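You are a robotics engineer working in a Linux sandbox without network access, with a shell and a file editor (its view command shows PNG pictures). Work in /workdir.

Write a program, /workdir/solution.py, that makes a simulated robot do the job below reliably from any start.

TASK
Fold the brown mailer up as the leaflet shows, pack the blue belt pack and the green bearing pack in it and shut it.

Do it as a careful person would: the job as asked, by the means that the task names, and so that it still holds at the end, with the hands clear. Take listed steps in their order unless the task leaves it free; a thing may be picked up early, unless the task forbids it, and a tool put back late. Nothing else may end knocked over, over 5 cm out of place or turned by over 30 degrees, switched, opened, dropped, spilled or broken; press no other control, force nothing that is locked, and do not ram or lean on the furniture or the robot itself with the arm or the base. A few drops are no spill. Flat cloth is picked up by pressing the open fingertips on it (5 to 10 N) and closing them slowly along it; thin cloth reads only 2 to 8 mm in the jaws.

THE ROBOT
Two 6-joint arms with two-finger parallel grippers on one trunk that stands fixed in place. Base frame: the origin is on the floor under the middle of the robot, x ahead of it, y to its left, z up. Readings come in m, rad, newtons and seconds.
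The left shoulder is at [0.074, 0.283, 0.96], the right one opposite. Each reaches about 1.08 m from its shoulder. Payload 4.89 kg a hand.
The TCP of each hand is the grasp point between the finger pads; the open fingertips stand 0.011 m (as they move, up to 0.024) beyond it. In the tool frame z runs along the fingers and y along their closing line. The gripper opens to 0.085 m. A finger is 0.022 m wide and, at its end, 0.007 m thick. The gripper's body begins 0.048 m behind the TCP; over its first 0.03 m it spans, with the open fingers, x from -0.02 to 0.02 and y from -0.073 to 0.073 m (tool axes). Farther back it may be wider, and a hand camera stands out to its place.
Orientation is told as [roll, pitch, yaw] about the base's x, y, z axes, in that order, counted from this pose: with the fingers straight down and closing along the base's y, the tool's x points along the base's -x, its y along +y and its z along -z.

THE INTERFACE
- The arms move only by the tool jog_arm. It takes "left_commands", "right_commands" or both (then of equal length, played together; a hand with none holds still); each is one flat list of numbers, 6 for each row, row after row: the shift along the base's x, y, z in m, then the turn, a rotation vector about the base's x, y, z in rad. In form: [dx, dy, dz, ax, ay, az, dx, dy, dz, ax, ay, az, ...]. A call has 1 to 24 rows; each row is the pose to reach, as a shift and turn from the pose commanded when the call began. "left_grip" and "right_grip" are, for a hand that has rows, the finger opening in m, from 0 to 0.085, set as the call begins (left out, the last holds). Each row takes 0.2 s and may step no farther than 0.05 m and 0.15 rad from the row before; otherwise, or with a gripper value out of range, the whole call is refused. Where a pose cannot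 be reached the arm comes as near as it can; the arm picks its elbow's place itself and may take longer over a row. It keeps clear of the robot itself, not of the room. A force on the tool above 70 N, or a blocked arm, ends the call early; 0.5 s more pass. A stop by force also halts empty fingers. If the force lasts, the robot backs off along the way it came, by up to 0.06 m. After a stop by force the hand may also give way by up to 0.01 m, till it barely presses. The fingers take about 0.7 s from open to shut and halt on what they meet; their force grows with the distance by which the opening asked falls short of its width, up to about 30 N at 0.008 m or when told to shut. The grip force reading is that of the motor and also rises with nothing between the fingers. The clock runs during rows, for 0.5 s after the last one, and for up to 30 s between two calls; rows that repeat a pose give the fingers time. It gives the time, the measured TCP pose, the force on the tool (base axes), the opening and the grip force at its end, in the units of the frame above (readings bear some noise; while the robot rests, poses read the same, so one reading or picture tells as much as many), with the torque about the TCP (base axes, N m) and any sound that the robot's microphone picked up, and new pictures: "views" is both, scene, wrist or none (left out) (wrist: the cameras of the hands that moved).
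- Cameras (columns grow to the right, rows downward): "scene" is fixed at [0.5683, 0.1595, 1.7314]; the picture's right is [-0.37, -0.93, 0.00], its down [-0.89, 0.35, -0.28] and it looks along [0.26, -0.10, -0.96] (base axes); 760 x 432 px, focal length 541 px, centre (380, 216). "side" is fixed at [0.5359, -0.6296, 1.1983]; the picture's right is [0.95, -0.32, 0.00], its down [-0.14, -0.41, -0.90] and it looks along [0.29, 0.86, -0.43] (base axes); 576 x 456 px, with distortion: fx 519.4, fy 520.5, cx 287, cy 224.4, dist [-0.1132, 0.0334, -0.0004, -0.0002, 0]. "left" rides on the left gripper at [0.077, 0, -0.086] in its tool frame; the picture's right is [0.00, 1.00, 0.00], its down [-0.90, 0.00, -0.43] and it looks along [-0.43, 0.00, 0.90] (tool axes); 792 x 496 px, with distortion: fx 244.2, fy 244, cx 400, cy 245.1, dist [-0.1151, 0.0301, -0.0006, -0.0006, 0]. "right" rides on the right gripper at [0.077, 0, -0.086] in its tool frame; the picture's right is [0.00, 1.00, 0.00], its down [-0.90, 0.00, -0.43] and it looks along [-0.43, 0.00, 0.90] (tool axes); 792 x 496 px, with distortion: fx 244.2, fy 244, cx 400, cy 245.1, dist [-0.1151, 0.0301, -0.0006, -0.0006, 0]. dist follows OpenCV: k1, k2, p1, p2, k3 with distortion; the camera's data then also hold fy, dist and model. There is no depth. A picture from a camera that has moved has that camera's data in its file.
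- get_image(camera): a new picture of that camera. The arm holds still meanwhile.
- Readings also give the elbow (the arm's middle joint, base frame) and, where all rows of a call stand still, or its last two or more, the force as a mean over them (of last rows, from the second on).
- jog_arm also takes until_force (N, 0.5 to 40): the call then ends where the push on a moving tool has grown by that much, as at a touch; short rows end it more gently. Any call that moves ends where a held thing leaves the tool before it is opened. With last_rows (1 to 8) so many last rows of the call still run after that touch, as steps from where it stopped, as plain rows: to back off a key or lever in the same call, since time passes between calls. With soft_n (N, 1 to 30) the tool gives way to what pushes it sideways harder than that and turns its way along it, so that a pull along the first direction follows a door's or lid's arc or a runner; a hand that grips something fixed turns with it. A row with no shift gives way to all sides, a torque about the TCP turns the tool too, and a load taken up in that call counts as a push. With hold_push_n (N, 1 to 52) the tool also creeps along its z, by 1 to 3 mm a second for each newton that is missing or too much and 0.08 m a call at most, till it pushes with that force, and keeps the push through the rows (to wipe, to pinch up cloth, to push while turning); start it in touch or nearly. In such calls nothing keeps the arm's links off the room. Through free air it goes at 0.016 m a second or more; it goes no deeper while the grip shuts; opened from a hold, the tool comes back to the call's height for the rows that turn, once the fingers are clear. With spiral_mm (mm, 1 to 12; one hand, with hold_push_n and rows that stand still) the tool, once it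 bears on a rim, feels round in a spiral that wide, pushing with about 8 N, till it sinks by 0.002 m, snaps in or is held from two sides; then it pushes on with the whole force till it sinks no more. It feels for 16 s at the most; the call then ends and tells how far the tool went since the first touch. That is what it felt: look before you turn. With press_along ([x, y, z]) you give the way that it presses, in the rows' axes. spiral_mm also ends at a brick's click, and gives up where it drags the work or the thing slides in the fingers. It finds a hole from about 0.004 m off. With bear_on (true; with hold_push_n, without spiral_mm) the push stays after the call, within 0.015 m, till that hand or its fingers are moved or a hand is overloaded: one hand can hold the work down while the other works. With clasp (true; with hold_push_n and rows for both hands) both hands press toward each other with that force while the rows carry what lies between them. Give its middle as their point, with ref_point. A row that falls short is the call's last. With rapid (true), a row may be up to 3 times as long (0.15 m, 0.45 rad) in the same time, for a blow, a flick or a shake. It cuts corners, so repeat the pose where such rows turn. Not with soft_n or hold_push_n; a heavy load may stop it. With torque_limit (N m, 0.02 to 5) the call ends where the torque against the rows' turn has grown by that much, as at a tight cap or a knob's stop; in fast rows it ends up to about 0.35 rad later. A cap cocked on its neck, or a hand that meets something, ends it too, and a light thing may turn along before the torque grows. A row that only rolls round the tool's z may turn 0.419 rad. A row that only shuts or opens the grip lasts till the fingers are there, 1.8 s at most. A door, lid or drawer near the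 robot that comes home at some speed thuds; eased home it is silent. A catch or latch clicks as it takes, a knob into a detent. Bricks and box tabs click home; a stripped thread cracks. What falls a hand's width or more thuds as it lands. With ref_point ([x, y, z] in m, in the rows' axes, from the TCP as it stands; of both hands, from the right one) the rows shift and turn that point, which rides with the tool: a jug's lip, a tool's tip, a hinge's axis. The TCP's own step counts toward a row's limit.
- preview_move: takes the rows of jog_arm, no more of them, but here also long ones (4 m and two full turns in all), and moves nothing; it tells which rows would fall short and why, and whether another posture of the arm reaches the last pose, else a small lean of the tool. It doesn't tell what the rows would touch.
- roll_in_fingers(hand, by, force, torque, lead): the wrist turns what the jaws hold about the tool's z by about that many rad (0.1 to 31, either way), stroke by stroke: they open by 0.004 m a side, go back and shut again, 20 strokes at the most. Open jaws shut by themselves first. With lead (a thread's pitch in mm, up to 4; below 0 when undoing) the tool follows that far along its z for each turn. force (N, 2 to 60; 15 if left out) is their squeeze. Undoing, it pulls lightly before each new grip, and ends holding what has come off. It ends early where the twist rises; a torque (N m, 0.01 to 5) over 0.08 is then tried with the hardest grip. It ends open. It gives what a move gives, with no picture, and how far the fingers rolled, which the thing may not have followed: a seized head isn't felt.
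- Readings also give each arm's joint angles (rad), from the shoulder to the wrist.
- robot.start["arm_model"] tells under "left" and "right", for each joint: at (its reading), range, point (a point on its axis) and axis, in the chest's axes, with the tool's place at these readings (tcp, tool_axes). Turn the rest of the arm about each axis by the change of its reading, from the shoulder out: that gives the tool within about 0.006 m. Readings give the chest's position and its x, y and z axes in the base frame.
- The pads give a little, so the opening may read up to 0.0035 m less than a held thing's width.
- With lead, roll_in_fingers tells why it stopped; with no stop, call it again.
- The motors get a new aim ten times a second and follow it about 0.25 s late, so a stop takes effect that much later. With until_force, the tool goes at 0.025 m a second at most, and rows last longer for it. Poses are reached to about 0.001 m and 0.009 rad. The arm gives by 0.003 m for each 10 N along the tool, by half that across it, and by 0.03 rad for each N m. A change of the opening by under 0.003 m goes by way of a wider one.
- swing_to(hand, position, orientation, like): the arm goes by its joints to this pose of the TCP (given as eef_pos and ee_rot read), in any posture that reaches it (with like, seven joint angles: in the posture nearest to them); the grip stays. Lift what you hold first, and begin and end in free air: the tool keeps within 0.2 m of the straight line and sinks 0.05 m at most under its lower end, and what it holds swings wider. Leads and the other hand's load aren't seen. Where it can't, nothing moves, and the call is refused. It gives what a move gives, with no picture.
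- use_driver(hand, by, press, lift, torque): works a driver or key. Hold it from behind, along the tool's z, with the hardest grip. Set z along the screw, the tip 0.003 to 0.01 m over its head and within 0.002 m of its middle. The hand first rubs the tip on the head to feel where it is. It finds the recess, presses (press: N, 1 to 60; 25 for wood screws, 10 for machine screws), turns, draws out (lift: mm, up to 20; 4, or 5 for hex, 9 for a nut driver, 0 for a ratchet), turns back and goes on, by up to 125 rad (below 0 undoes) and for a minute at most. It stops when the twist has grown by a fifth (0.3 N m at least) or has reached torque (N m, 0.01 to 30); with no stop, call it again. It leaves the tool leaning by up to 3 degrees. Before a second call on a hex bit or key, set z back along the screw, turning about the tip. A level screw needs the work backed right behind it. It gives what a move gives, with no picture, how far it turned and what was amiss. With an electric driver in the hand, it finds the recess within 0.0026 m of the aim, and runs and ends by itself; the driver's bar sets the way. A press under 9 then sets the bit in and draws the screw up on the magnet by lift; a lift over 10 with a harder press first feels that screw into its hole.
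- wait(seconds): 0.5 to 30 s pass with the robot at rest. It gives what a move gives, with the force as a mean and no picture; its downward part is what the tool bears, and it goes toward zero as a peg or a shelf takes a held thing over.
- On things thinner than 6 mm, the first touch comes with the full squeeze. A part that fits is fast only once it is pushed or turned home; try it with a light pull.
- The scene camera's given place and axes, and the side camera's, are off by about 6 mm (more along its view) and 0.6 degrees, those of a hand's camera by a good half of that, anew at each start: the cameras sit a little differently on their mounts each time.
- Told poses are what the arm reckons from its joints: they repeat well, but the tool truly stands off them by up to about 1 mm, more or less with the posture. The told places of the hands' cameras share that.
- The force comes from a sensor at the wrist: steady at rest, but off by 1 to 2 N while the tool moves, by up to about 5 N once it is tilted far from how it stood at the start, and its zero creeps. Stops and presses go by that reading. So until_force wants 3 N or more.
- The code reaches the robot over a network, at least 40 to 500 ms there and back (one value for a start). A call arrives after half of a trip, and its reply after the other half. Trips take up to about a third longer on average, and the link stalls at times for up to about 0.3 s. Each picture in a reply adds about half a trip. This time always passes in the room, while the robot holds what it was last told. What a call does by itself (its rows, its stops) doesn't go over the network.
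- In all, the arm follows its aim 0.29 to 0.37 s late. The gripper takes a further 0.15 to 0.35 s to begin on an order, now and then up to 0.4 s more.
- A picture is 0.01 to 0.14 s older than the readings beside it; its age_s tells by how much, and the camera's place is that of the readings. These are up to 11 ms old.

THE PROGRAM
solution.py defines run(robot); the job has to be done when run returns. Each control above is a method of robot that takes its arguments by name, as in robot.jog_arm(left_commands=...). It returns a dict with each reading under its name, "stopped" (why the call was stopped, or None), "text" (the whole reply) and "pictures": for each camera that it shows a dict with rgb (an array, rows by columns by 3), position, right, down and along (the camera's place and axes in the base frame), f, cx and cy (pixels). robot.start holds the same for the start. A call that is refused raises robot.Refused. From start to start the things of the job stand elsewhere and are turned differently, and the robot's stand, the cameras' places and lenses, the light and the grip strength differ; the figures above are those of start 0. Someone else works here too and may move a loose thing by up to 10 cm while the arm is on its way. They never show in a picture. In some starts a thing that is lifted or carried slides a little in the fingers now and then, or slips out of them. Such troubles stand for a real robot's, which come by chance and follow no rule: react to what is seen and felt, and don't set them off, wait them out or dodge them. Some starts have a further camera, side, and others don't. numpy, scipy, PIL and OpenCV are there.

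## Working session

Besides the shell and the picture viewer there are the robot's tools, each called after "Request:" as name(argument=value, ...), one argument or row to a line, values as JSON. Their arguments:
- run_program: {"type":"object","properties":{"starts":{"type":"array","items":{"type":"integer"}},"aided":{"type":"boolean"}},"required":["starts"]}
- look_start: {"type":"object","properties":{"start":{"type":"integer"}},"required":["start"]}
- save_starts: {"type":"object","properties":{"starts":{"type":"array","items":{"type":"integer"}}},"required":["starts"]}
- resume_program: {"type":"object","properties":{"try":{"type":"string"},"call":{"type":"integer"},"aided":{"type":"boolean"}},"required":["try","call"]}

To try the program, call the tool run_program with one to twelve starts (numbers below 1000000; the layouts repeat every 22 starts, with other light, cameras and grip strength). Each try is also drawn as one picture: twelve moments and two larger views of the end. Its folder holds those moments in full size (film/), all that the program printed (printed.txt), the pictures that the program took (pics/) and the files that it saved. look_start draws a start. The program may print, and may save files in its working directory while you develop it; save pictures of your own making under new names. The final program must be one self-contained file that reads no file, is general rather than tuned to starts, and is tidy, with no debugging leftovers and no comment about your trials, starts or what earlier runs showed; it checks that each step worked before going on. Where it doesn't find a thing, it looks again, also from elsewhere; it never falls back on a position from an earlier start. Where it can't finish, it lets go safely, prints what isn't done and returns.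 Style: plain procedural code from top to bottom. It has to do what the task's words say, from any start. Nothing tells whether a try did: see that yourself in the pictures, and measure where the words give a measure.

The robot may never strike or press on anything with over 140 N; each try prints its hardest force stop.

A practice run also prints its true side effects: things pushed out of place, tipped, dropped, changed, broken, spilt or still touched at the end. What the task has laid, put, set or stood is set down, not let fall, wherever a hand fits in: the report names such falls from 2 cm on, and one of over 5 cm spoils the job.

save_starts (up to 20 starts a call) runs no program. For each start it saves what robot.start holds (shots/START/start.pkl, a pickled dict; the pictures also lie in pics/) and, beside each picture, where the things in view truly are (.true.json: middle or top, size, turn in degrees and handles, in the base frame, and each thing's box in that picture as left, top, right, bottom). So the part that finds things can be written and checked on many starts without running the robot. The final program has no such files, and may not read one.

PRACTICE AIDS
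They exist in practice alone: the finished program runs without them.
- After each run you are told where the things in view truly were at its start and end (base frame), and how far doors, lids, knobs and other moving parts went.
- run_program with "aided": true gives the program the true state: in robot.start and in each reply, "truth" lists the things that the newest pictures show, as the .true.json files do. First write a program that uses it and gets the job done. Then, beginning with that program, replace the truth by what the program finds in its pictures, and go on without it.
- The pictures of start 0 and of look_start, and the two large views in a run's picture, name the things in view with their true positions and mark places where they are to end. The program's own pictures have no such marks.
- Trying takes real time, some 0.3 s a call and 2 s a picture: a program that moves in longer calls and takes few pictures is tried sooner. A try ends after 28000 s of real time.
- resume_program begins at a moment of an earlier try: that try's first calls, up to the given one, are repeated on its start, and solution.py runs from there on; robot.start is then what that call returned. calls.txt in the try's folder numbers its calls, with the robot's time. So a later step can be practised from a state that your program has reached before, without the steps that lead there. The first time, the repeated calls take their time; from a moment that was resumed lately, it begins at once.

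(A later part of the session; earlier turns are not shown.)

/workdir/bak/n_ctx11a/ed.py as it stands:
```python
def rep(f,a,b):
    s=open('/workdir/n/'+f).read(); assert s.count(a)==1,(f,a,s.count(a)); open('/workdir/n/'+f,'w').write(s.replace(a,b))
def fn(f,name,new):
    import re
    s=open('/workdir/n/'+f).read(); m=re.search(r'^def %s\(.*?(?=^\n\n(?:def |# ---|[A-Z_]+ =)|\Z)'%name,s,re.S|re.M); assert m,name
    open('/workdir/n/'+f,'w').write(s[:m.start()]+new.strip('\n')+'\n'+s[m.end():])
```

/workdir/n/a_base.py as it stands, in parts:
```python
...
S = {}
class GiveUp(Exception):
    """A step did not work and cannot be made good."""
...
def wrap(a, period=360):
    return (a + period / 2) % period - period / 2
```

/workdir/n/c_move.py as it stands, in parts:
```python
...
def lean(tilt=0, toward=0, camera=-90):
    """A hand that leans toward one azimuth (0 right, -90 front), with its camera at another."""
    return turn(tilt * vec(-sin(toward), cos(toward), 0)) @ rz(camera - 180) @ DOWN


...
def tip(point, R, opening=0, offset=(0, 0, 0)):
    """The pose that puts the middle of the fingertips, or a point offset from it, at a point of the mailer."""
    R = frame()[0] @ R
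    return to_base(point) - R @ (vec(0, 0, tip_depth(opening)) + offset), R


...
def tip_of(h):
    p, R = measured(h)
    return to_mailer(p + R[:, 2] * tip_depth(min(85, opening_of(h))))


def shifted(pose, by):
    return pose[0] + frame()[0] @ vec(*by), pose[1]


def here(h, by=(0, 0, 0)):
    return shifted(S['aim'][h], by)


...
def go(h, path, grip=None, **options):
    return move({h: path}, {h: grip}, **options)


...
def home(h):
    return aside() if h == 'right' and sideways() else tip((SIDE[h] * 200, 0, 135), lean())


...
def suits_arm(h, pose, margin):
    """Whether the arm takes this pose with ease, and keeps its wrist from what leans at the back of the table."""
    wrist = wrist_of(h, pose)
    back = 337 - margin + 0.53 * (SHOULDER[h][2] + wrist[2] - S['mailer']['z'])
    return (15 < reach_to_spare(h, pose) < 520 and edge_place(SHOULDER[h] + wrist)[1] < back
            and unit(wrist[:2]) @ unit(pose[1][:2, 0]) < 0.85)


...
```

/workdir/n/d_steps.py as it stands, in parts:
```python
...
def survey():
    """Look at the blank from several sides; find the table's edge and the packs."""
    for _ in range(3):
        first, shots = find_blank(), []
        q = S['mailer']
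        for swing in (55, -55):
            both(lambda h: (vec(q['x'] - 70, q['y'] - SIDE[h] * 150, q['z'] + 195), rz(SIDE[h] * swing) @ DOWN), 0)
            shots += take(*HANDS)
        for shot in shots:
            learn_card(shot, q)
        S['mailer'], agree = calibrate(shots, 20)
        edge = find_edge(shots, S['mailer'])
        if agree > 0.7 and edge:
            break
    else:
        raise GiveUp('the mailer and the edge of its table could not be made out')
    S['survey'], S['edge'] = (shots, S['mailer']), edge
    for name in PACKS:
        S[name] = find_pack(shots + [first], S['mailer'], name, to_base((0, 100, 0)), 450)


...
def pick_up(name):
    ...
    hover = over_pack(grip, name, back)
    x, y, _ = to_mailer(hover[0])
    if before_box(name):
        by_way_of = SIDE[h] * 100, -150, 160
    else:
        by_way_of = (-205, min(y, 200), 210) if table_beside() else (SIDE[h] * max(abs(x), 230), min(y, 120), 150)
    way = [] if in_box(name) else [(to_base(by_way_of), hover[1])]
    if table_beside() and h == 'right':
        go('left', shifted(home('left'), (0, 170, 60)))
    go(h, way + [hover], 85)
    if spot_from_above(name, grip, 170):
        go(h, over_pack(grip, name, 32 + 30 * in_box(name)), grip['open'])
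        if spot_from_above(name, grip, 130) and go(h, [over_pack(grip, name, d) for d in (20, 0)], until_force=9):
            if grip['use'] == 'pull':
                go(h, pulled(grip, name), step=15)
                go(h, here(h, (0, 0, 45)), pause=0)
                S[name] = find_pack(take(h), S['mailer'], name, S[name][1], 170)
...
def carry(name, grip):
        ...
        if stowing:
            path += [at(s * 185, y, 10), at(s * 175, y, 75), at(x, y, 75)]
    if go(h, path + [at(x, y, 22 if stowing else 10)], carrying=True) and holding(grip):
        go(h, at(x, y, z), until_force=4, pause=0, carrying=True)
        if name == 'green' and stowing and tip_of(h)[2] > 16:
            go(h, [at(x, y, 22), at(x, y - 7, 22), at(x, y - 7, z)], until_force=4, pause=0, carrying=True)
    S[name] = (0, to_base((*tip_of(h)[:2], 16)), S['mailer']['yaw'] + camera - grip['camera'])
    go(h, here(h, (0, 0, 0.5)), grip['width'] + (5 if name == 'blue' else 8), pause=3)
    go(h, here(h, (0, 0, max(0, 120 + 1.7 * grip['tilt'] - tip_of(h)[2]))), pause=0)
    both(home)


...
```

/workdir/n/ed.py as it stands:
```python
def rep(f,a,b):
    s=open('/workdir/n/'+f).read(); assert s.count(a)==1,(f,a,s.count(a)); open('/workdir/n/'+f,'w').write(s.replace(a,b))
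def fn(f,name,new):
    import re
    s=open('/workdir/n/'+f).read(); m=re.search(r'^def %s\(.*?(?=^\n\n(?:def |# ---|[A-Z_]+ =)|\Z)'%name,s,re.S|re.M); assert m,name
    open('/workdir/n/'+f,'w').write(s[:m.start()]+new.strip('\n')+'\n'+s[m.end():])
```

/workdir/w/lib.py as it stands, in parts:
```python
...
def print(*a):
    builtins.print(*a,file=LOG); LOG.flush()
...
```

```bash
cd /workdir; python3 - <<'E'
exec(open('/workdir/n/ed.py').read())
rep('d_steps.py',"go('left', shifted(home('left'), (0, 170, 60)))","go('left', shifted(home('left'), (40, 0, 200)))")
rep('d_steps.py',"""    go(h, here(h, (0, 0, max(0, 120 + 1.7 * grip['tilt'] - tip_of(h)[2]))), pause=0)
""","""    x, y, z = tip_of(h)
    go(h, [here(h, (0, 0, 30)), tip((x, y, max(z + 30, 120)), lean(camera=camera))], pause=0)
""")
E
(python3 n/mc.py 9 40 > /tmp/o1 &  python3 n/mc.py 12 40 > /tmp/o2; wait; cat /tmp/o1 /tmp/o2)
```

```text
START 9
    (-168 -328|-22) (-306 256|-74) r/stow0@-22 l/shift25@15 l/stow0@-164 
    (-220 -281|-20) (-393 249|-77) r/stow0@-20 GIVEUP the green pack lies where no hand can take it
    (-147 -244|-14) (-363 246|-63) r/stow0@-14 l/shift33@26 l/stow0@-153 pick_u.l:leaf=6
    (-186 -253|-15) (-397 250|-72) r/stow0@-15 GIVEUP the green pack lies where no hand can take it
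    (-248 -310|-8) (-394 258|-78) r/stow0@-8 GIVEUP the green pack lies where no hand can take it
    (-121 -302|-8) (-383 221|-79) r/stow0@-8 l/shift41@10 l/stow0@-169 pick_u.l:leaf=1 carry.l:leaf=6
    (-107 -273|-8) (-370 213|-79) r/stow0@-8 l/shift33@10 l/stow0@-169 pick_u.l:leaf=1 carry.l:leaf=3
    (-262 -297|-9) (-391 236|-74) r/stow0@-9 l/shift41@15 l/stow0@-164 pick_u.l:leaf=-4 carry.l:leaf=3
    (-260 -303|-24) (-400 223|-77) r/stow0@-24 GIVEUP the green pack lies where no hand can take it
    (-142 -241|-11) (-348 221|-71) r/stow0@-11 l/shift41@18 l/stow0@-161 carry.l:elbow=146
    (-100 -299|-19) (-400 233|-63) r/stow0@-19 GIVEUP the green pack lies where no hand can take it
  good 30 of 40
START 12
    (-116 -282|72) (-207 183|68) r/stow0@-107 l/stow0@-201 
    (-166 -217|77) (-246 98|72) r/stow0@-102 l/stow0@-197 pick_u.l:leaf=2 carry.l:leaf=9
    (-204 -307|72) (-245 134|76) r/stow0@-107 l/stow0@-193 pick_u.l:leaf=2 carry.l:leaf=9
    (-160 -194|80) (-173 143|63) r/stow0@-99 l/shift15@-116 l/stow0@-26 carry.l:leaf=5 HIT 2 ('carry', array([-205,  156,   28]))
    (-183 -228|75) (-246 217|63) r/stow0@-104 l/shift15@-26 l/stow0@-26  HIT 2 ('carry', array([-205,  156,   28]))
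    (-49 -280|72) (-250 132|77) r/stow0@-107 l/stow0@-192 pick_u.l:leaf=-1 carry.l:leaf=6
    (-142 -329|88) (-168 142|62) r/stow0@-91 l/shift15@-117 l/stow0@-27 carry.l:leaf=-6
  good 34 of 40
```

```bash
cd /workdir; (python3 n/mc.py 0,1,2,3,4,5,6,7,8,10 14 > /tmp/o1 &  python3 n/mc.py 11,13,14,15,16,17,18,19,20,21 14 > /tmp/o2; wait; cat /tmp/o1 /tmp/o2) | cut -c1-190
```

```text
Still running in the background as job /tmp/bash_jobs.1000/1c9267349398 (pid 12129).
```

```bash
cd /workdir; cat /tmp/o1 /tmp/o2 | cut -c1-170
```

```text
START 0
    (-281 76|2) (281 101|-87) l/stow0@-177 r/stow0@-177 
  good 14 of 14
START 1
    (-228 278|13) (229 151|-71) l/stow0@-166 r/stow0@-161 
  good 14 of 14
START 2
    (-250 249|69) (250 276|61) l/stow0@-110 r/shift15@-118 r/stow0@-28 
  good 14 of 14
START 3
    (-258 158|-5) (258 179|1) l/stow0@-185 r/stow0@-88 
  good 14 of 14
START 4
    (-225 78|-58) (305 162|-54) l/stow0@-58 r/stow0@-144 
  good 14 of 14
START 5
    (-233 294|-38) (213 217|-12) l/shift0@-38 l/stow0@-50 r/shift0@-12 r/stow0@-140  HIT 0 ('carry', array([-201,  138,   35]))
    (-202 339|-33) (187 125|-15) l/shift15@-33 l/stow0@-50 r/stow0@-105  HIT 0 ('carry', array([-181,  209,   38]))
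    (-138 310|-23) (145 276|-10) l/shift33@-23 l/stow0@-50 r/shift41@-10 r/stow0@-140  HIT 0 ('pick_up', array([-125,  228,  130]))
  good 11 of 14
START 6
    (-228 257|62) (230 263|28) l/stow0@-117 r/shift15@-151 r/stow0@-40 
  good 14 of 14
START 7
    (-261 255|49) (261 235|-80) l/stow0@-130 r/stow0@-170 
  good 14 of 14
START 8
    (-235 165|-31) (146 298|32) l/stow0@-31 r/shift33@-57 r/stow0@-57 
    (-256 83|-17) (91 231|30) l/stow0@-197 GIVEUP the green pack lies where no hand can take it
    (-265 73|-33) (60 253|30) l/stow0@-33 GIVEUP the green pack lies where no hand can take it
    (-333 156|-27) (76 315|29) l/stow0@-27 l/shift33@-150 l/stow0@-40  HIT 0 ('pick_up', array([-108,  200,  135]))
    (-303 225|-22) (63 316|17) l/stow0@-202 l/shift33@-162 l/stow0@-40  HIT 0 ('pick_up', array([-90, 229, 132]))
  good 10 of 14
START 10
    (-264 206|76) (272 297|16) l/stow0@-103 r/shift15@-73 r/stow0@-73 
  good 14 of 14
START 11
    (-257 166|6) (257 238|-28) l/stow0@-173 r/shift0@-28 r/stow0@-140 
  good 14 of 14
START 13
    (-250 260|-27) (250 278|22) l/stow0@-27 r/shift15@-67 r/stow0@-67 
    (-311 321|-31) (211 229|35) l/shift15@-31 l/stow0@-50 r/shift0@-144 r/stow0@-40  HIT 0 ('carry', array([207, 150,  36]))
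  good 13 of 14
START 14
    (-282 200|60) (282 124|6) l/stow0@-119 r/stow0@-83 
  good 14 of 14
START 15
    (-228 209|-61) (200 296|-37) l/stow0@-61 r/shift25@-37 r/stow0@-140 
  good 14 of 14
START 16
    (-320 305|-11) (193 245|38) l/pull33@-101 l/stow0@-191 r/shift25@-51 r/stow0@-51 
    (-289 397|-1) (108 229|26)  GIVEUP the blue pack lies where no hand can take it
    (-390 271|-5) (96 269|36) l/pull25@-95 l/stow0@-185 GIVEUP the green pack lies where no hand can take it
    (-394 353|-7) (288 223|37)  GIVEUP the blue pack lies where no hand can take it
    (-259 377|4) (167 153|30)  GIVEUP the blue pack lies where no hand can take it
  good 10 of 14
START 17
    (-209 258|87) (346 248|-39) l/stow0@-92 r/stow0@-129 
```

```bash
cd /workdir; python3 - <<'E'
import re,glob,numpy as np
for f in sorted(glob.glob('/workdir/runs/04[1237]*/log.txt')+glob.glob('/workdir/runs/050*/log.txt')):
    last=None; mv=False
    for l in open(f):
        if re.match(r'#\d+ \d+s (drag_blank|turn_mailer|move_box)',l): mv=True
        m=re.search(r'LOOK #(\d+) (\w+) .*?\((-?\d+) (-?\d+) (-?[\d.]+)\)',l)
        if m:
            p=np.array([float(m[i]) for i in(3,4,5)])
            if last is not None and not mv and np.linalg.norm((p-last)[:2])>18: print(f.split('/')[3],m[1],m[2],last,p)
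            last=p; mv=False
E
cat /tmp/o2 | tail -22 | cut -c1-170
```

```text
041_start0 161 roll_right [649.   93.  -86.9] [673.  118.  -86.3]
041_start11 162 roll_right [651.  145.  -89.2] [676.  161.  -88.2]
041_start3 161 roll_right [648.  99. -88.] [674.  105.  -87.4]
042_start15 151 roll_right [642. 149. -90.] [675.  167.  -89.3]
042_start16 151 roll_right [691.  153.  -89.2] [727.  175.  -88.6]
042_start18 149 roll_right [698.  160.  -89.4] [727.  174.  -89.1]
042_start19 159 roll_right [646.  111.  -90.5] [675.  93. -90.]
042_start2 148 roll_right [647.  147.  -90.1] [676.  156.  -89.6]
042_start2 161 stow [676.  156.  -89.6] [673.  216.  -61.4]
042_start21 149 roll_right [645.  147.  -90.7] [667.  156.  -91.2]
042_start4 148 roll_right [641.   91.  -90.9] [673.   69.  -90.3]
042_start5 150 roll_right [649.  153.  -91.6] [677.  145.  -91.3]
042_start6 148 roll_right [640.  119.  -91.3] [671.   86.  -90.9]
042_start6 167 stow [671.   86.  -90.9] [665.  113.  -79.4]
042_start7 149 roll_right [646.  112.  -91.8] [676.  120.  -91.6]
042_start8 148 roll_right [640.  121.  -90.1] [673.  164.  -89.7]
043_start0 143 roll_right [642.   94.  -90.4] [670.  108.  -89.4]
043_start1 142 roll_right [640.  139.  -89.2] [674.  115.  -89.3]
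043_start10 144 roll_right [639.   93.  -90.3] [674.   78.  -90.2]
043_start14 142 roll_right [641.  107.  -89.9] [674.  157.  -89.2]
043_start15 143 roll_right [641.  149.  -90.4] [675.  161.  -89.7]
043_start16 150 roll_right [692. 153. -88.] [723.  188.  -87.1]
043_start2 142 roll_right [649.  146.  -92.1] [676.  142.  -92.1]
043_start20 145 roll_right [646.  102.  -90.8] [675.  70. -90.]
043_start21 148 roll_right [641.  146.  -91.9] [667.  144.  -92.1]
043_start6 143 roll_right [638.  118.  -90.8] [670.   84.  -90.9]
047_start23 145 roll_right [644.  139.  -88.8] [677.  116.  -88.6]
047_start25 144 roll_right [648.  102.  -89.2] [674.   93.  -89.1]
047_start26 144 roll_right [643.  89. -93.] [674.   44.  -92.9]
047_start27 145 roll_right [652.  154.  -89.8] [676.  164.  -89.5]
047_start29 144 roll_right [648. 110. -90.] [679.  112.  -89.7]
047_start30 143 roll_right [641.  131.  -89.8] [672.  167.  -88.7]
047_start32 143 roll_right [645.   94.  -90.5] [675.   78.  -90.2]
047_start33 150 roll_right [656.  144.  -90.3] [679.  161.  -89.2]
047_start35 150 roll_right [651.  153.  -91.3] [678.  138.  -91.1]
047_start39 143 roll_right [648.   97.  -90.3] [677.   76.  -90.4]
047_start40 142 roll_right [697.  150.  -91.3] [725.  148.  -91.1]
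047_start41 144 roll_right [645.  117.  -89.6] [675.   94.  -89.4]
050_start9 219 stow [633.  108.  -89.6] [625.   83.  -83.7]
START 11
    (-257 166|6) (257 238|-28) l/stow0@-173 r/shift0@-28 r/stow0@-140 
  good 14 of 14
START 13
    (-250 260|-27) (250 278|22) l/stow0@-27 r/shift15@-67 r/stow0@-67 
    (-311 321|-31) (211 229|35) l/shift15@-31 l/stow0@-50 r/shift0@-144 r/stow0@-40  HIT 0 ('carry', array([207, 150,  36]))
  good 13 of 14
START 14
    (-282 200|60) (282 124|6) l/stow0@-119 r/stow0@-83 
  good 14 of 14
START 15
    (-228 209|-61) (200 296|-37) l/stow0@-61 r/shift25@-37 r/stow0@-140 
  good 14 of 14
START 16
    (-320 305|-11) (193 245|38) l/pull33@-101 l/stow0@-191 r/shift25@-51 r/stow0@-51 
    (-289 397|-1) (108 229|26)  GIVEUP the blue pack lies where no hand can take it
    (-390 271|-5) (96 269|36) l/pull25@-95 l/stow0@-185 GIVEUP the green pack lies where no hand can take it
    (-394 353|-7) (288 223|37)  GIVEUP the blue pack lies where no hand can take it
    (-259 377|4) (167 153|30)  GIVEUP the blue pack lies where no hand can take it
  good 10 of 14
START 17
    (-209 258|87) (346 248|-39) l/stow0@-92 r/stow0@-129 
```

```bash
cd /workdir; pkill -f mc.py; python3 - <<'E'
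exec(open('/workdir/n/ed.py').read())
rep('d_steps.py',"""    S['survey'], S['edge'] = (shots, S['mailer']), edge
""","""    if not -135 < wrap(edge[0]) < 45:
        raise GiveUp('the table stands where the arms cannot fold at its edge')
    S['survey'], S['edge'] = (shots, S['mailer']), edge
""")
E
python3 n/dry.py 0,9,12 | cut -c1-150; ./mk
```

```text
START 0
   blue [-282.   76.] 10 ['left', -180, 0, 'stow', 0, 8, 45, 67, 10]
   green [282. 102.] -86 ['right', -90, 0, 'stow', 0, 4, 75, 85, -86]
The mailer is folded, packed and shut.
  t 441 calls 184
     raise_front_wall r arm=0.01 beam=0.01
     fold_ear r arm=0.01
     fold_ear l arm=0.01
START 9
   blue [-168. -328.] -15 ['right', 0, 0, 'stow', 0, 8, 45, 67, -15]
   green [-306.  256.] -73 ['left', 90, 25, 'shift', 0, 4, 75, 85, -73]
   green [-200.  265.] -73 ['left', -90, 0, 'stow', 0, 4, 75, 85, -73]
The mailer is folded, packed and shut.
  t 517 calls 210
     hold_base l box=0.01
     raise_front_wall r arm=0.01
     fold_ear r arm=-0.00
START 12
   blue [-116. -282.] 80 ['right', -180, 0, 'stow', 0, 8, 45, 67, 80]
   green [-207.  183.] 70 ['left', -270, 0, 'stow', 0, 4, 75, 85, 70]
The mailer is folded, packed and shut.
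  t 494 calls 201
     hold_base l box=0.01
     raise_front_wall r arm=0.01
     fold_ear r arm=-0.00
UNDEFINED _AID in jog_arm
UNDEFINED _AID in _look
```

Request:
run_program(
  starts=[100,101,102,103,104,105,106,107,108,109,110,111],
)

```text
start 100: the program ran to its end; ended at 134 s after 55 calls; force stops 0; side effects: none; picture: runs/051_start100/film.png
truly, at the start (base frame, m): brown mailer middle [0.603, 0.124, 0.741], turned -2.0 degrees; blue belt pack middle [0.333, 0.224, 0.748], turned 170.0 degrees; brown mailer inside top [0.603, 0.128, 0.743], turned -2.0 degrees; green bearing pack middle [0.798, 0.315, 0.748], turned -20.0 degrees; mailer leaflet middle [0.58, 0.521, 0.883], turned 0.0 degrees; brown mailer front wall middle [0.6, 0.038, 0.741], turned to 0.0 degrees (shut 90.0, open 0.0); brown mailer left front ear middle [0.485, 0.044, 0.741], turned to -0.0 degrees (shut 90.0, open 0.0); brown mailer left lid wing middle [0.506, 0.298, 0.741], turned to 0.0 degrees (shut 90.0, open 0.0); brown mailer left outer wall middle [0.481, 0.128, 0.741], turned to -0.0 degrees (shut 90.0, open 0.0); brown mailer right front ear middle [0.715, 0.035, 0.741], turned to -0.0 degrees (shut 90.0, open 0.0); brown mailer tuck flap middle [0.612, 0.373, 0.741], turned to -0.0 degrees (shut 90.0, open 0.0); brown mailer left wall top middle [0.448, 0.129, 0.741], turned to 0.0 degrees (shut 90.0, open 0.0); brown mailer lid middle [0.609, 0.293, 0.741], turned to -0.0 degrees (shut 90.0, open 0.0); brown mailer left inner wall middle [0.416, 0.13, 0.741], turned to 0.0 degrees (shut 90.0, open 0.0); brown mailer left back ear middle [0.491, 0.212, 0.741], turned to 0.0 degrees (shut 90.0, open 0.0); brown mailer right outer wall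 middle [0.725, 0.119, 0.741], turned to -0.0 degrees (shut 90.0, open 0.0)
truly, at the end (base frame, m): brown mailer middle [0.752, 0.034, 0.741], turned -7.0 degrees; blue belt pack middle [0.333, 0.224, 0.748], turned 170.0 degrees; brown mailer inside top [0.753, 0.038, 0.743], turned -7.0 degrees; green bearing pack middle [0.834, 0.311, 0.748], turned 3.0 degrees; brown mailer left lid wing middle [0.671, 0.146, 0.847], turned to 54.0 degrees (shut 90.0, open 0.0); brown mailer lid middle [0.767, 0.149, 0.838], turned to 0.6 degrees (shut 90.0, open 0.0); brown mailer front wall middle [0.744, -0.029, 0.769], turned to 75.4 degrees (shut 90.0, open 0.0); brown mailer back wall middle [0.761, 0.105, 0.766], turned to 58.2 degrees (shut 90.0, open 0.0); brown mailer left back ear middle [0.669, 0.095, 0.778], turned to 88.0 degrees (shut 90.0, open 0.0); brown mailer left front ear middle [0.652, 0.006, 0.774], turned to 75.2 degrees (shut 90.0, open 0.0); brown mailer tuck flap middle [0.772, 0.19, 0.906], turned to -0.0 degrees (shut 90.0, open 0.0); brown mailer right lid wing middle [0.869, 0.136, 0.839], turned to 0.0 degrees (shut 90.0, open 0.0); brown mailer left outer wall middle [0.631, 0.049, 0.742], turned to 0.0 degrees (shut 90.0, open 0.0); brown mailer left wall top middle [0.599, 0.053, 0.742], turned to 0.1 degrees (shut 90.0, open 0.0); brown mailer left inner wall middle [0.567, 0.057, 0.742], turned to 0.0 degrees (shut 90.0, open 0.0); brown mailer right back ear middle [0.875, 0.091, 0.765], turned to -1.1 degrees (shut 90.0, open 0.0)
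truly, parts that move: brown mailer front wall turns from 90 (shut) to 0 (open) degrees: 0 at the start, -3.6 to 144.4 on the way, 75.4 at the end; brown mailer left front ear turns from 90 (shut) to 0 (open) degrees: -0 at the start, -25.6 to 145.1 on the way, 75.2 at the end; brown mailer left lid wing turns from 90 (shut) to 0 (open) degrees: 0 at the start, 0 to 54.1 on the way, 54 at the end; brown mailer left outer wall turns from 90 (shut) to 0 (open) degrees: -0 at the start, -0 to 0.2 on the way, 0 at the end; brown mailer right front ear turns from 90 (shut) to 0 (open) degrees: -0 at the start, -25.6 to -0 on the way, -12.8 at the end; brown mailer tuck flap turns from 90 (shut) to 0 (open) degrees: -0 at the start, -0 to -0 on the way, -0 at the end; brown mailer left wall top turns from 90 (shut) to 0 (open) degrees: 0 at the start, 0 to 0.1 on the way, 0.1 at the end; brown mailer lid turns from 90 (shut) to 0 (open) degrees: -0 at the start, -7.4 to 7.5 on the way, 0.6 at the end
Not done, the mailer is not packed and shut: a pose was out of reach.

start 101: the program ran to its end; ended at 550 s after 250 calls; force stops 0; side effects: none; picture: runs/051_start101/film.png
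truly, at the start (base frame, m): brown mailer middle [0.749, 0.162, 0.741], turned -101.0 degrees; blue belt pack middle [0.938, 0.381, 0.748], turned 65.0 degrees; brown mailer inside top [0.753, 0.162, 0.743], turned -101.0 degrees; green bearing pack middle [0.956, -0.12, 0.748], turned -61.0 degrees; brown mailer right inner wall middle [0.712, -0.021, 0.741], turned to 0.0 degrees (shut 90.0, open 0.0); green cloth middle [0.738, -0.349, 0.755], its own corners [[0.784, -0.305, 0.741], [0.672, -0.336, 0.741], [0.655, -0.407, 0.741], [0.863, -0.376, 0.741]], 30% lying open; brown mailer right wall top middle [0.719, 0.01, 0.741], turned to 0.0 degrees (shut 90.0, open 0.0); brown mailer left front ear middle [0.689, 0.291, 0.741], turned to -0.0 degrees (shut 90.0, open 0.0); brown mailer right front ear middle [0.644, 0.066, 0.741], turned to -0.0 degrees (shut 90.0, open 0.0); brown mailer front wall middle [0.666, 0.179, 0.741], turned to 0.0 degrees (shut 90.0, open 0.0); brown mailer right outer wall middle [0.725, 0.042, 0.741], turned to -0.0 degrees (shut 90.0, open 0.0); purple dusting nozzle middle [0.902, -0.255, 0.779], turned -90.0 degrees; brown mailer left outer wall middle [0.773, 0.282, 0.741], turned to -0.0 degrees (shut 90.0, open 0.0); brown mailer left wall top middle [0.78, 0.314, 0.741], turned to 0.0 degrees (shut 90.0, open 0.0); brown mailer left inner wall middle [0.786, 0.345, 0.741], turned to 0.0 degrees (shut 90.0, open 0.0); brown mailer right back ear middle [0.809, 0.033, 0.741], turned to 0.0 degrees (shut 90.0, open 0.0)
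truly, at the end (base frame, m): brown mailer middle [0.677, 0.128, 0.741], turned -89.0 degrees; blue belt pack middle [0.705, 0.128, 0.751], turned 91.0 degrees; brown mailer inside top [0.681, 0.128, 0.743], turned -89.0 degrees; green bearing pack middle [0.653, 0.129, 0.751], turned -89.0 degrees; brown mailer right wall top middle [0.678, 0.038, 0.799], turned to 92.4 degrees (shut 90.0, open 0.0); brown mailer left wall top middle [0.675, 0.218, 0.799], turned to 92.3 degrees (shut 90.0, open 0.0); brown mailer right outer wall middle [0.678, 0.034, 0.771], turned to 89.5 degrees (shut 90.0, open 0.0); brown mailer left outer wall middle [0.675, 0.221, 0.771], turned to 89.5 degrees (shut 90.0, open 0.0); brown mailer right lid wing middle [0.678, 0.047, 0.776], turned to 93.1 degrees (shut 90.0, open 0.0); brown mailer right inner wall middle [0.678, 0.041, 0.771], turned to 86.9 degrees (shut 90.0, open 0.0); brown mailer right front ear middle [0.645, 0.037, 0.771], turned to 89.5 degrees (shut 90.0, open 0.0); brown mailer left lid wing middle [0.676, 0.21, 0.776], turned to 90.1 degrees (shut 90.0, open 0.0); brown mailer left inner wall middle [0.676, 0.214, 0.771], turned to 87.0 degrees (shut 90.0, open 0.0); brown mailer right back ear middle [0.709, 0.038, 0.769], turned to 89.5 degrees (shut 90.0, open 0.0); brown mailer left front ear middle [0.642, 0.217, 0.771], turned to 89.5 degrees (shut 90.0, open 0.0); brown mailer left back ear middle [0.706, 0.218, 0.769], turned to 89.5 degrees (shut 90.0, open 0.0)
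truly, parts that move: brown mailer right inner wall turns from 90 (shut) to 0 (open) degrees: 0 at the start, 0 to 109.4 on the way, 86.9 at the end; brown mailer right wall top turns from 90 (shut) to 0 (open) degrees: 0 at the start, 0 to 98.2 on the way, 92.4 at the end; brown mailer left front ear turns from 90 (shut) to 0 (open) degrees: -0 at the start, -15.3 to 160.4 on the way, 89.5 at the end; brown mailer right front ear turns from 90 (shut) to 0 (open) degrees: -0 at the start, -15.3 to 158.1 on the way, 89.5 at the end; brown mailer front wall turns from 90 (shut) to 0 (open) degrees: 0 at the start, -0.8 to 140.7 on the way, 86.8 at the end; brown mailer right outer wall turns from 90 (shut) to 0 (open) degrees: -0 at the start, -0 to 90.4 on the way, 89.5 at the end; brown mailer left outer wall turns from 90 (shut) to 0 (open) degrees: -0 at the start, -0 to 90.4 on the way, 89.5 at the end; brown mailer left wall top turns from 90 (shut) to 0 (open) degrees: 0 at the start, 0 to 99.1 on the way, 92.3 at the end
The mailer is folded, packed and shut.

start 102: the program ran to its end; ended at 471 s after 235 calls; force stops 0; side effects: none; picture: runs/051_start102/film.png
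truly, at the start (base frame, m): brown mailer middle [0.762, 0.108, 0.741], turned -111.0 degrees; blue belt pack middle [0.878, 0.44, 0.748], turned 160.0 degrees; brown mailer inside top [0.766, 0.106, 0.743], turned -111.0 degrees; green bearing pack middle [0.803, -0.124, 0.748], turned 101.0 degrees; brown mailer left front ear middle [0.725, 0.245, 0.741], turned to -0.0 degrees (shut 90.0, open 0.0); brown mailer left inner wall middle [0.83, 0.282, 0.741], turned to 0.0 degrees (shut 90.0, open 0.0); brown mailer left wall top middle [0.818, 0.252, 0.741], turned to 0.0 degrees (shut 90.0, open 0.0); brown mailer left outer wall middle [0.806, 0.222, 0.741], turned to -0.0 degrees (shut 90.0, open 0.0); brown mailer front wall middle [0.682, 0.138, 0.741], turned to 0.0 degrees (shut 90.0, open 0.0); brown mailer left back ear middle [0.882, 0.184, 0.741], turned to 0.0 degrees (shut 90.0, open 0.0)
truly, at the end (base frame, m): brown mailer middle [0.68, 0.152, 0.741], turned -88.0 degrees; blue belt pack middle [0.709, 0.151, 0.751], turned 93.0 degrees; brown mailer inside top [0.684, 0.153, 0.743], turned -88.0 degrees; green bearing pack middle [0.657, 0.151, 0.751], turned 92.0 degrees; brown mailer left wall top middle [0.676, 0.243, 0.799], turned to 92.7 degrees (shut 90.0, open 0.0); brown mailer right wall top middle [0.684, 0.062, 0.8], turned to 88.6 degrees (shut 90.0, open 0.0); brown mailer left outer wall middle [0.676, 0.246, 0.771], turned to 89.5 degrees (shut 90.0, open 0.0); brown mailer right outer wall middle [0.684, 0.059, 0.771], turned to 89.5 degrees (shut 90.0, open 0.0); brown mailer left lid wing middle [0.677, 0.234, 0.776], turned to 90.0 degrees (shut 90.0, open 0.0); brown mailer right lid wing middle [0.684, 0.07, 0.776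], turned to 89.2 degrees (shut 90.0, open 0.0); brown mailer left inner wall middle [0.676, 0.239, 0.771], turned to 86.6 degrees (shut 90.0, open 0.0); brown mailer right inner wall middle [0.684, 0.066, 0.771], turned to 90.7 degrees (shut 90.0, open 0.0); brown mailer left back ear middle [0.707, 0.244, 0.769], turned to 89.5 degrees (shut 90.0, open 0.0); brown mailer right front ear middle [0.651, 0.061, 0.77], turned to 89.5 degrees (shut 90.0, open 0.0); brown mailer left front ear middle [0.644, 0.241, 0.77], turned to 89.5 degrees (shut 90.0, open 0.0); brown mailer right back ear middle [0.715, 0.064, 0.769], turned to 89.5 degrees (shut 90.0, open 0.0)
truly, parts that move: brown mailer left front ear turns from 90 (shut) to 0 (open) degrees: -0 at the start, -26.1 to 158.2 on the way, 89.5 at the end; brown mailer left inner wall turns from 90 (shut) to 0 (open) degrees: 0 at the start, 0 to 109.1 on the way, 86.6 at the end; brown mailer left wall top turns from 90 (shut) to 0 (open) degrees: 0 at the start, 0 to 99.2 on the way, 92.7 at the end; brown mailer left outer wall turns from 90 (shut) to 0 (open) degrees: -0 at the start, -0 to 90.4 on the way, 89.5 at the end; brown mailer front wall turns from 90 (shut) to 0 (open) degrees: 0 at the start, -0.9 to 144.8 on the way, 88 at the end; brown mailer left back ear turns from 90 (shut) to 0 (open) degrees: 0 at the start, -16.7 to 157.1 on the way, 89.5 at the end; brown mailer right wall top turns from 90 (shut) to 0 (open) degrees: 0 at the start, 0 to 98.8 on the way, 88.6 at the end; brown mailer right outer wall turns from 90 (shut) to 0 (open) degrees: -0 at the start, -0 to 90.4 on the way, 89.5 at the end
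The mailer is folded, packed and shut.

start 103: the program ran to its end; ended at 516 s after 258 calls; force stops 0; side effects: none; picture: runs/051_start103/film.png
truly, at the start (base frame, m): brown mailer middle [0.736, 0.165, 0.741], turned -76.0 degrees; blue belt pack middle [0.887, 0.394, 0.748], turned 29.0 degrees; brown mailer inside top [0.74, 0.165, 0.743], turned -76.0 degrees; green bearing pack middle [0.974, -0.035, 0.748], turned 62.0 degrees; brown mailer right front ear middle [0.682, 0.033, 0.741], turned to -0.0 degrees (shut 90.0, open 0.0); brown mailer left inner wall middle [0.691, 0.346, 0.741], turned to 0.0 degrees (shut 90.0, open 0.0); brown mailer left wall top middle [0.699, 0.315, 0.741], turned to 0.0 degrees (shut 90.0, open 0.0); green cloth middle [0.738, -0.349, 0.755], its own corners [[0.784, -0.305, 0.741], [0.672, -0.336, 0.741], [0.655, -0.407, 0.741], [0.863, -0.376, 0.741]], 30% lying open; brown mailer right inner wall middle [0.782, -0.017, 0.741], turned to 0.0 degrees (shut 90.0, open 0.0); brown mailer left front ear middle [0.627, 0.256, 0.741], turned to -0.0 degrees (shut 90.0, open 0.0); brown mailer left outer wall middle [0.707, 0.283, 0.741], turned to -0.0 degrees (shut 90.0, open 0.0); brown mailer right wall top middle [0.774, 0.014, 0.741], turned to 0.0 degrees (shut 90.0, open 0.0); brown mailer right outer wall middle [0.766, 0.046, 0.741], turned to -0.0 degrees (shut 90.0, open 0.0); brown mailer left back ear middle [0.79, 0.296, 0.741], turned to 0.0 degrees (shut 90.0, open 0.0); brown mailer front wall middle [0.654, 0.144, 0.741], turned to 0.0 degrees (shut 90.0, open 0.0); purple dusting nozzle middle [0.902, -0.255, 0.779], turned -90.0 degrees
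truly, at the end (base frame, m): brown mailer middle [0.682, 0.165, 0.741], turned -90.0 degrees; blue belt pack middle [0.712, 0.169, 0.751], turned 90.0 degrees; brown mailer inside top [0.686, 0.165, 0.743], turned -90.0 degrees; green bearing pack middle [0.66, 0.167, 0.751], turned 90.0 degrees; brown mailer right wall top middle [0.682, 0.075, 0.799], turned to 92.5 degrees (shut 90.0, open 0.0); brown mailer left wall top middle [0.682, 0.255, 0.799], turned to 91.9 degrees (shut 90.0, open 0.0); brown mailer right outer wall middle [0.682, 0.072, 0.771], turned to 89.5 degrees (shut 90.0, open 0.0); brown mailer left outer wall middle [0.682, 0.259, 0.771], turned to 89.5 degrees (shut 90.0, open 0.0); brown mailer right lid wing middle [0.682, 0.083, 0.776], turned to 90.3 degrees (shut 90.0, open 0.0); brown mailer right inner wall middle [0.682, 0.079, 0.771], turned to 86.8 degrees (shut 90.0, open 0.0); brown mailer left lid wing middle [0.682, 0.247, 0.776], turned to 90.6 degrees (shut 90.0, open 0.0); brown mailer left inner wall middle [0.682, 0.251, 0.771], turned to 87.4 degrees (shut 90.0, open 0.0); brown mailer right front ear middle [0.648, 0.075, 0.771], turned to 89.5 degrees (shut 90.0, open 0.0); brown mailer right back ear middle [0.713, 0.075, 0.769], turned to 89.5 degrees (shut 90.0, open 0.0); brown mailer left back ear middle [0.713, 0.255, 0.769], turned to 89.5 degrees (shut 90.0, open 0.0); brown mailer left front ear middle [0.649, 0.255, 0.771], turned to 89.5 degrees (shut 90.0, open 0.0)
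truly, parts that move: brown mailer right front ear turns from 90 (shut) to 0 (open) degrees: -0 at the start, -24.2 to 153.9 on the way, 89.5 at the end; brown mailer left inner wall turns from 90 (shut) to 0 (open) degrees: 0 at the start, 0 to 108.8 on the way, 87.4 at the end; brown mailer left wall top turns from 90 (shut) to 0 (open) degrees: 0 at the start, 0 to 97.1 on the way, 91.9 at the end; brown mailer right inner wall turns from 90 (shut) to 0 (open) degrees: 0 at the start, 0 to 109.3 on the way, 86.8 at the end; brown mailer left front ear turns from 90 (shut) to 0 (open) degrees: -0 at the start, -24.2 to 156.3 on the way, 89.5 at the end; brown mailer left outer wall turns from 90 (shut) to 0 (open) degrees: -0 at the start, -0 to 90.3 on the way, 89.5 at the end; brown mailer right wall top turns from 90 (shut) to 0 (open) degrees: 0 at the start, 0 to 98 on the way, 92.5 at the end; brown mailer right outer wall turns from 90 (shut) to 0 (open) degrees: -0 at the start, -0 to 90.4 on the way, 89.5 at the end
The mailer is folded, packed and shut.

start 104: the program ran to its end; ended at 192 s after 91 calls; force stops 1, the hardest at 70 N; side effects: none; picture: runs/051_start104/film.png
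truly, at the start (base frame, m): brown mailer middle [0.778, 0.233, 0.741], turned -67.0 degrees; blue belt pack middle [1.033, 0.486, 0.748], turned -94.0 degrees; brown mailer inside top [0.782, 0.235, 0.743], turned -67.0 degrees; green bearing pack middle [0.973, -0.028, 0.748], turned -58.0 degrees; brown mailer left inner wall middle [0.706, 0.405, 0.741], turned to 0.0 degrees (shut 90.0, open 0.0); brown mailer left front ear middle [0.656, 0.306, 0.741], turned to -0.0 degrees (shut 90.0, open 0.0); brown mailer left wall top middle [0.718, 0.376, 0.741], turned to 0.0 degrees (shut 90.0, open 0.0); brown mailer left outer wall middle [0.731, 0.346, 0.741], turned to -0.0 degrees (shut 90.0, open 0.0); green cloth middle [0.788, -0.299, 0.755], its own corners [[0.834, -0.255, 0.741], [0.722, -0.286, 0.741], [0.705, -0.357, 0.741], [0.913, -0.326, 0.741]], 30% lying open; brown mailer left back ear middle [0.811, 0.372, 0.741], turned to 0.0 degrees (shut 90.0, open 0.0); brown mailer right front ear middle [0.745, 0.095, 0.741], turned to -0.0 degrees (shut 90.0, open 0.0); brown mailer front wall middle [0.7, 0.2, 0.741], turned to 0.0 degrees (shut 90.0, open 0.0)
truly, at the end (base frame, m): brown mailer middle [0.694, 0.15, 0.742], turned -90.0 degrees; blue belt pack middle [1.033, 0.486, 0.748], turned -94.0 degrees; brown mailer inside top [0.698, 0.15, 0.743], turned -90.0 degrees; green bearing pack middle [0.973, -0.028, 0.748], turned -58.0 degrees; brown mailer right front ear middle [0.656, 0.056, 0.774], turned to 80.5 degrees (shut 90.0, open 0.0); brown mailer front wall middle [0.631, 0.15, 0.77], turned to 78.1 degrees (shut 90.0, open 0.0); brown mailer right lid wing middle [0.775, 0.056, 0.854], turned to 52.5 degrees (shut 90.0,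 open 0.0); brown mailer right back ear middle [0.737, 0.058, 0.776], turned to 83.5 degrees (shut 90.0, open 0.0); brown mailer right outer wall middle [0.694, 0.028, 0.742], turned to -0.0 degrees (shut 90.0, open 0.0); brown mailer right wall top middle [0.694, -0.004, 0.742], turned to 0.1 degrees (shut 90.0, open 0.0); brown mailer right inner wall middle [0.694, -0.036, 0.742], turned to -0.0 degrees (shut 90.0, open 0.0); brown mailer lid middle [0.79, 0.15, 0.847], turned to -0.3 degrees (shut 90.0, open 0.0); brown mailer back wall middle [0.76, 0.15, 0.769], turned to 69.3 degrees (shut 90.0, open 0.0); brown mailer tuck flap middle [0.819, 0.151, 0.922], turned to -0.0 degrees (shut 90.0, open 0.0); brown mailer left front ear middle [0.655, 0.244, 0.774], turned to 80.9 degrees (shut 90.0, open 0.0); brown mailer left lid wing middle [0.775, 0.246, 0.854], turned to 49.7 degrees (shut 90.0, open 0.0)
truly, parts that move: brown mailer left inner wall turns from 90 (shut) to 0 (open) degrees: 0 at the start, 0 to 4.7 on the way, 1.1 at the end; brown mailer left front ear turns from 90 (shut) to 0 (open) degrees: -0 at the start, -17.5 to 157.1 on the way, 80.9 at the end; brown mailer left wall top turns from 90 (shut) to 0 (open) degrees: 0 at the start, 0 to 5.6 on the way, 1.1 at the end; brown mailer left outer wall turns from 90 (shut) to 0 (open) degrees: -0 at the start, -0 to 79.1 on the way, 27.9 at the end; brown mailer left back ear turns from 90 (shut) to 0 (open) degrees: 0 at the start, -15.9 to 153.7 on the way, 79 at the end; brown mailer right front ear turns from 90 (shut) to 0 (open) degrees: -0 at the start, -17.5 to 155.8 on the way, 80.5 at the end; brown mailer front wall turns from 90 (shut) to 0 (open) degrees: 0 at the start, -0.9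 to 142 on the way, 78.1 at the end; brown mailer right outer wall turns from 90 (shut) to 0 (open) degrees: -0 at the start, -0 to 0.4 on the way, -0 at the end
Not done, the mailer is not packed and shut: a hand ran into something.

start 105: the program ran to its end; ended at 477 s after 235 calls; force stops 0; side effects: none; picture: runs/051_start105/film.png
truly, at the start (base frame, m): brown mailer middle [0.767, 0.057, 0.741], turned -119.0 degrees; blue belt pack middle [0.936, 0.29, 0.748], turned 0.0 degrees; brown mailer inside top [0.77, 0.055, 0.743], turned -119.0 degrees; green bearing pack middle [0.927, -0.266, 0.748], turned 49.0 degrees; green cloth middle [0.738, -0.449, 0.755], its own corners [[0.784, -0.405, 0.741], [0.672, -0.436, 0.741], [0.655, -0.507, 0.741], [0.863, -0.476, 0.741]], 30% lying open
truly, at the end (base frame, m): brown mailer middle [0.678, 0.077, 0.741], turned -89.0 degrees; blue belt pack middle [0.704, 0.075, 0.751], turned -89.0 degrees; brown mailer inside top [0.682, 0.077, 0.743], turned -89.0 degrees; green bearing pack middle [0.658, 0.076, 0.751], turned 92.0 degrees; brown mailer left wall top middle [0.676, 0.167, 0.799], turned to 92.2 degrees (shut 90.0, open 0.0); brown mailer right wall top middle [0.68, -0.013, 0.799], turned to 92.9 degrees (shut 90.0, open 0.0); brown mailer left outer wall middle [0.676, 0.17, 0.771], turned to 89.5 degrees (shut 90.0, open 0.0); brown mailer right outer wall middle [0.68, -0.017, 0.771], turned to 89.5 degrees (shut 90.0, open 0.0); brown mailer left lid wing middle [0.677, 0.159, 0.776], turned to 89.5 degrees (shut 90.0, open 0.0); brown mailer left inner wall middle [0.676, 0.163, 0.771], turned to 87.1 degrees (shut 90.0, open 0.0); brown mailer right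 lid wing middle [0.68, -0.005, 0.776], turned to 89.3 degrees (shut 90.0, open 0.0); brown mailer left front ear middle [0.643, 0.166, 0.771], turned to 89.5 degrees (shut 90.0, open 0.0); brown mailer right inner wall middle [0.68, -0.009, 0.771], turned to 86.4 degrees (shut 90.0, open 0.0); brown mailer left back ear middle [0.707, 0.168, 0.769], turned to 89.5 degrees (shut 90.0, open 0.0); brown mailer right front ear middle [0.646, -0.014, 0.771], turned to 89.5 degrees (shut 90.0, open 0.0); brown mailer right back ear middle [0.711, -0.013, 0.769], turned to 89.5 degrees (shut 90.0, open 0.0)
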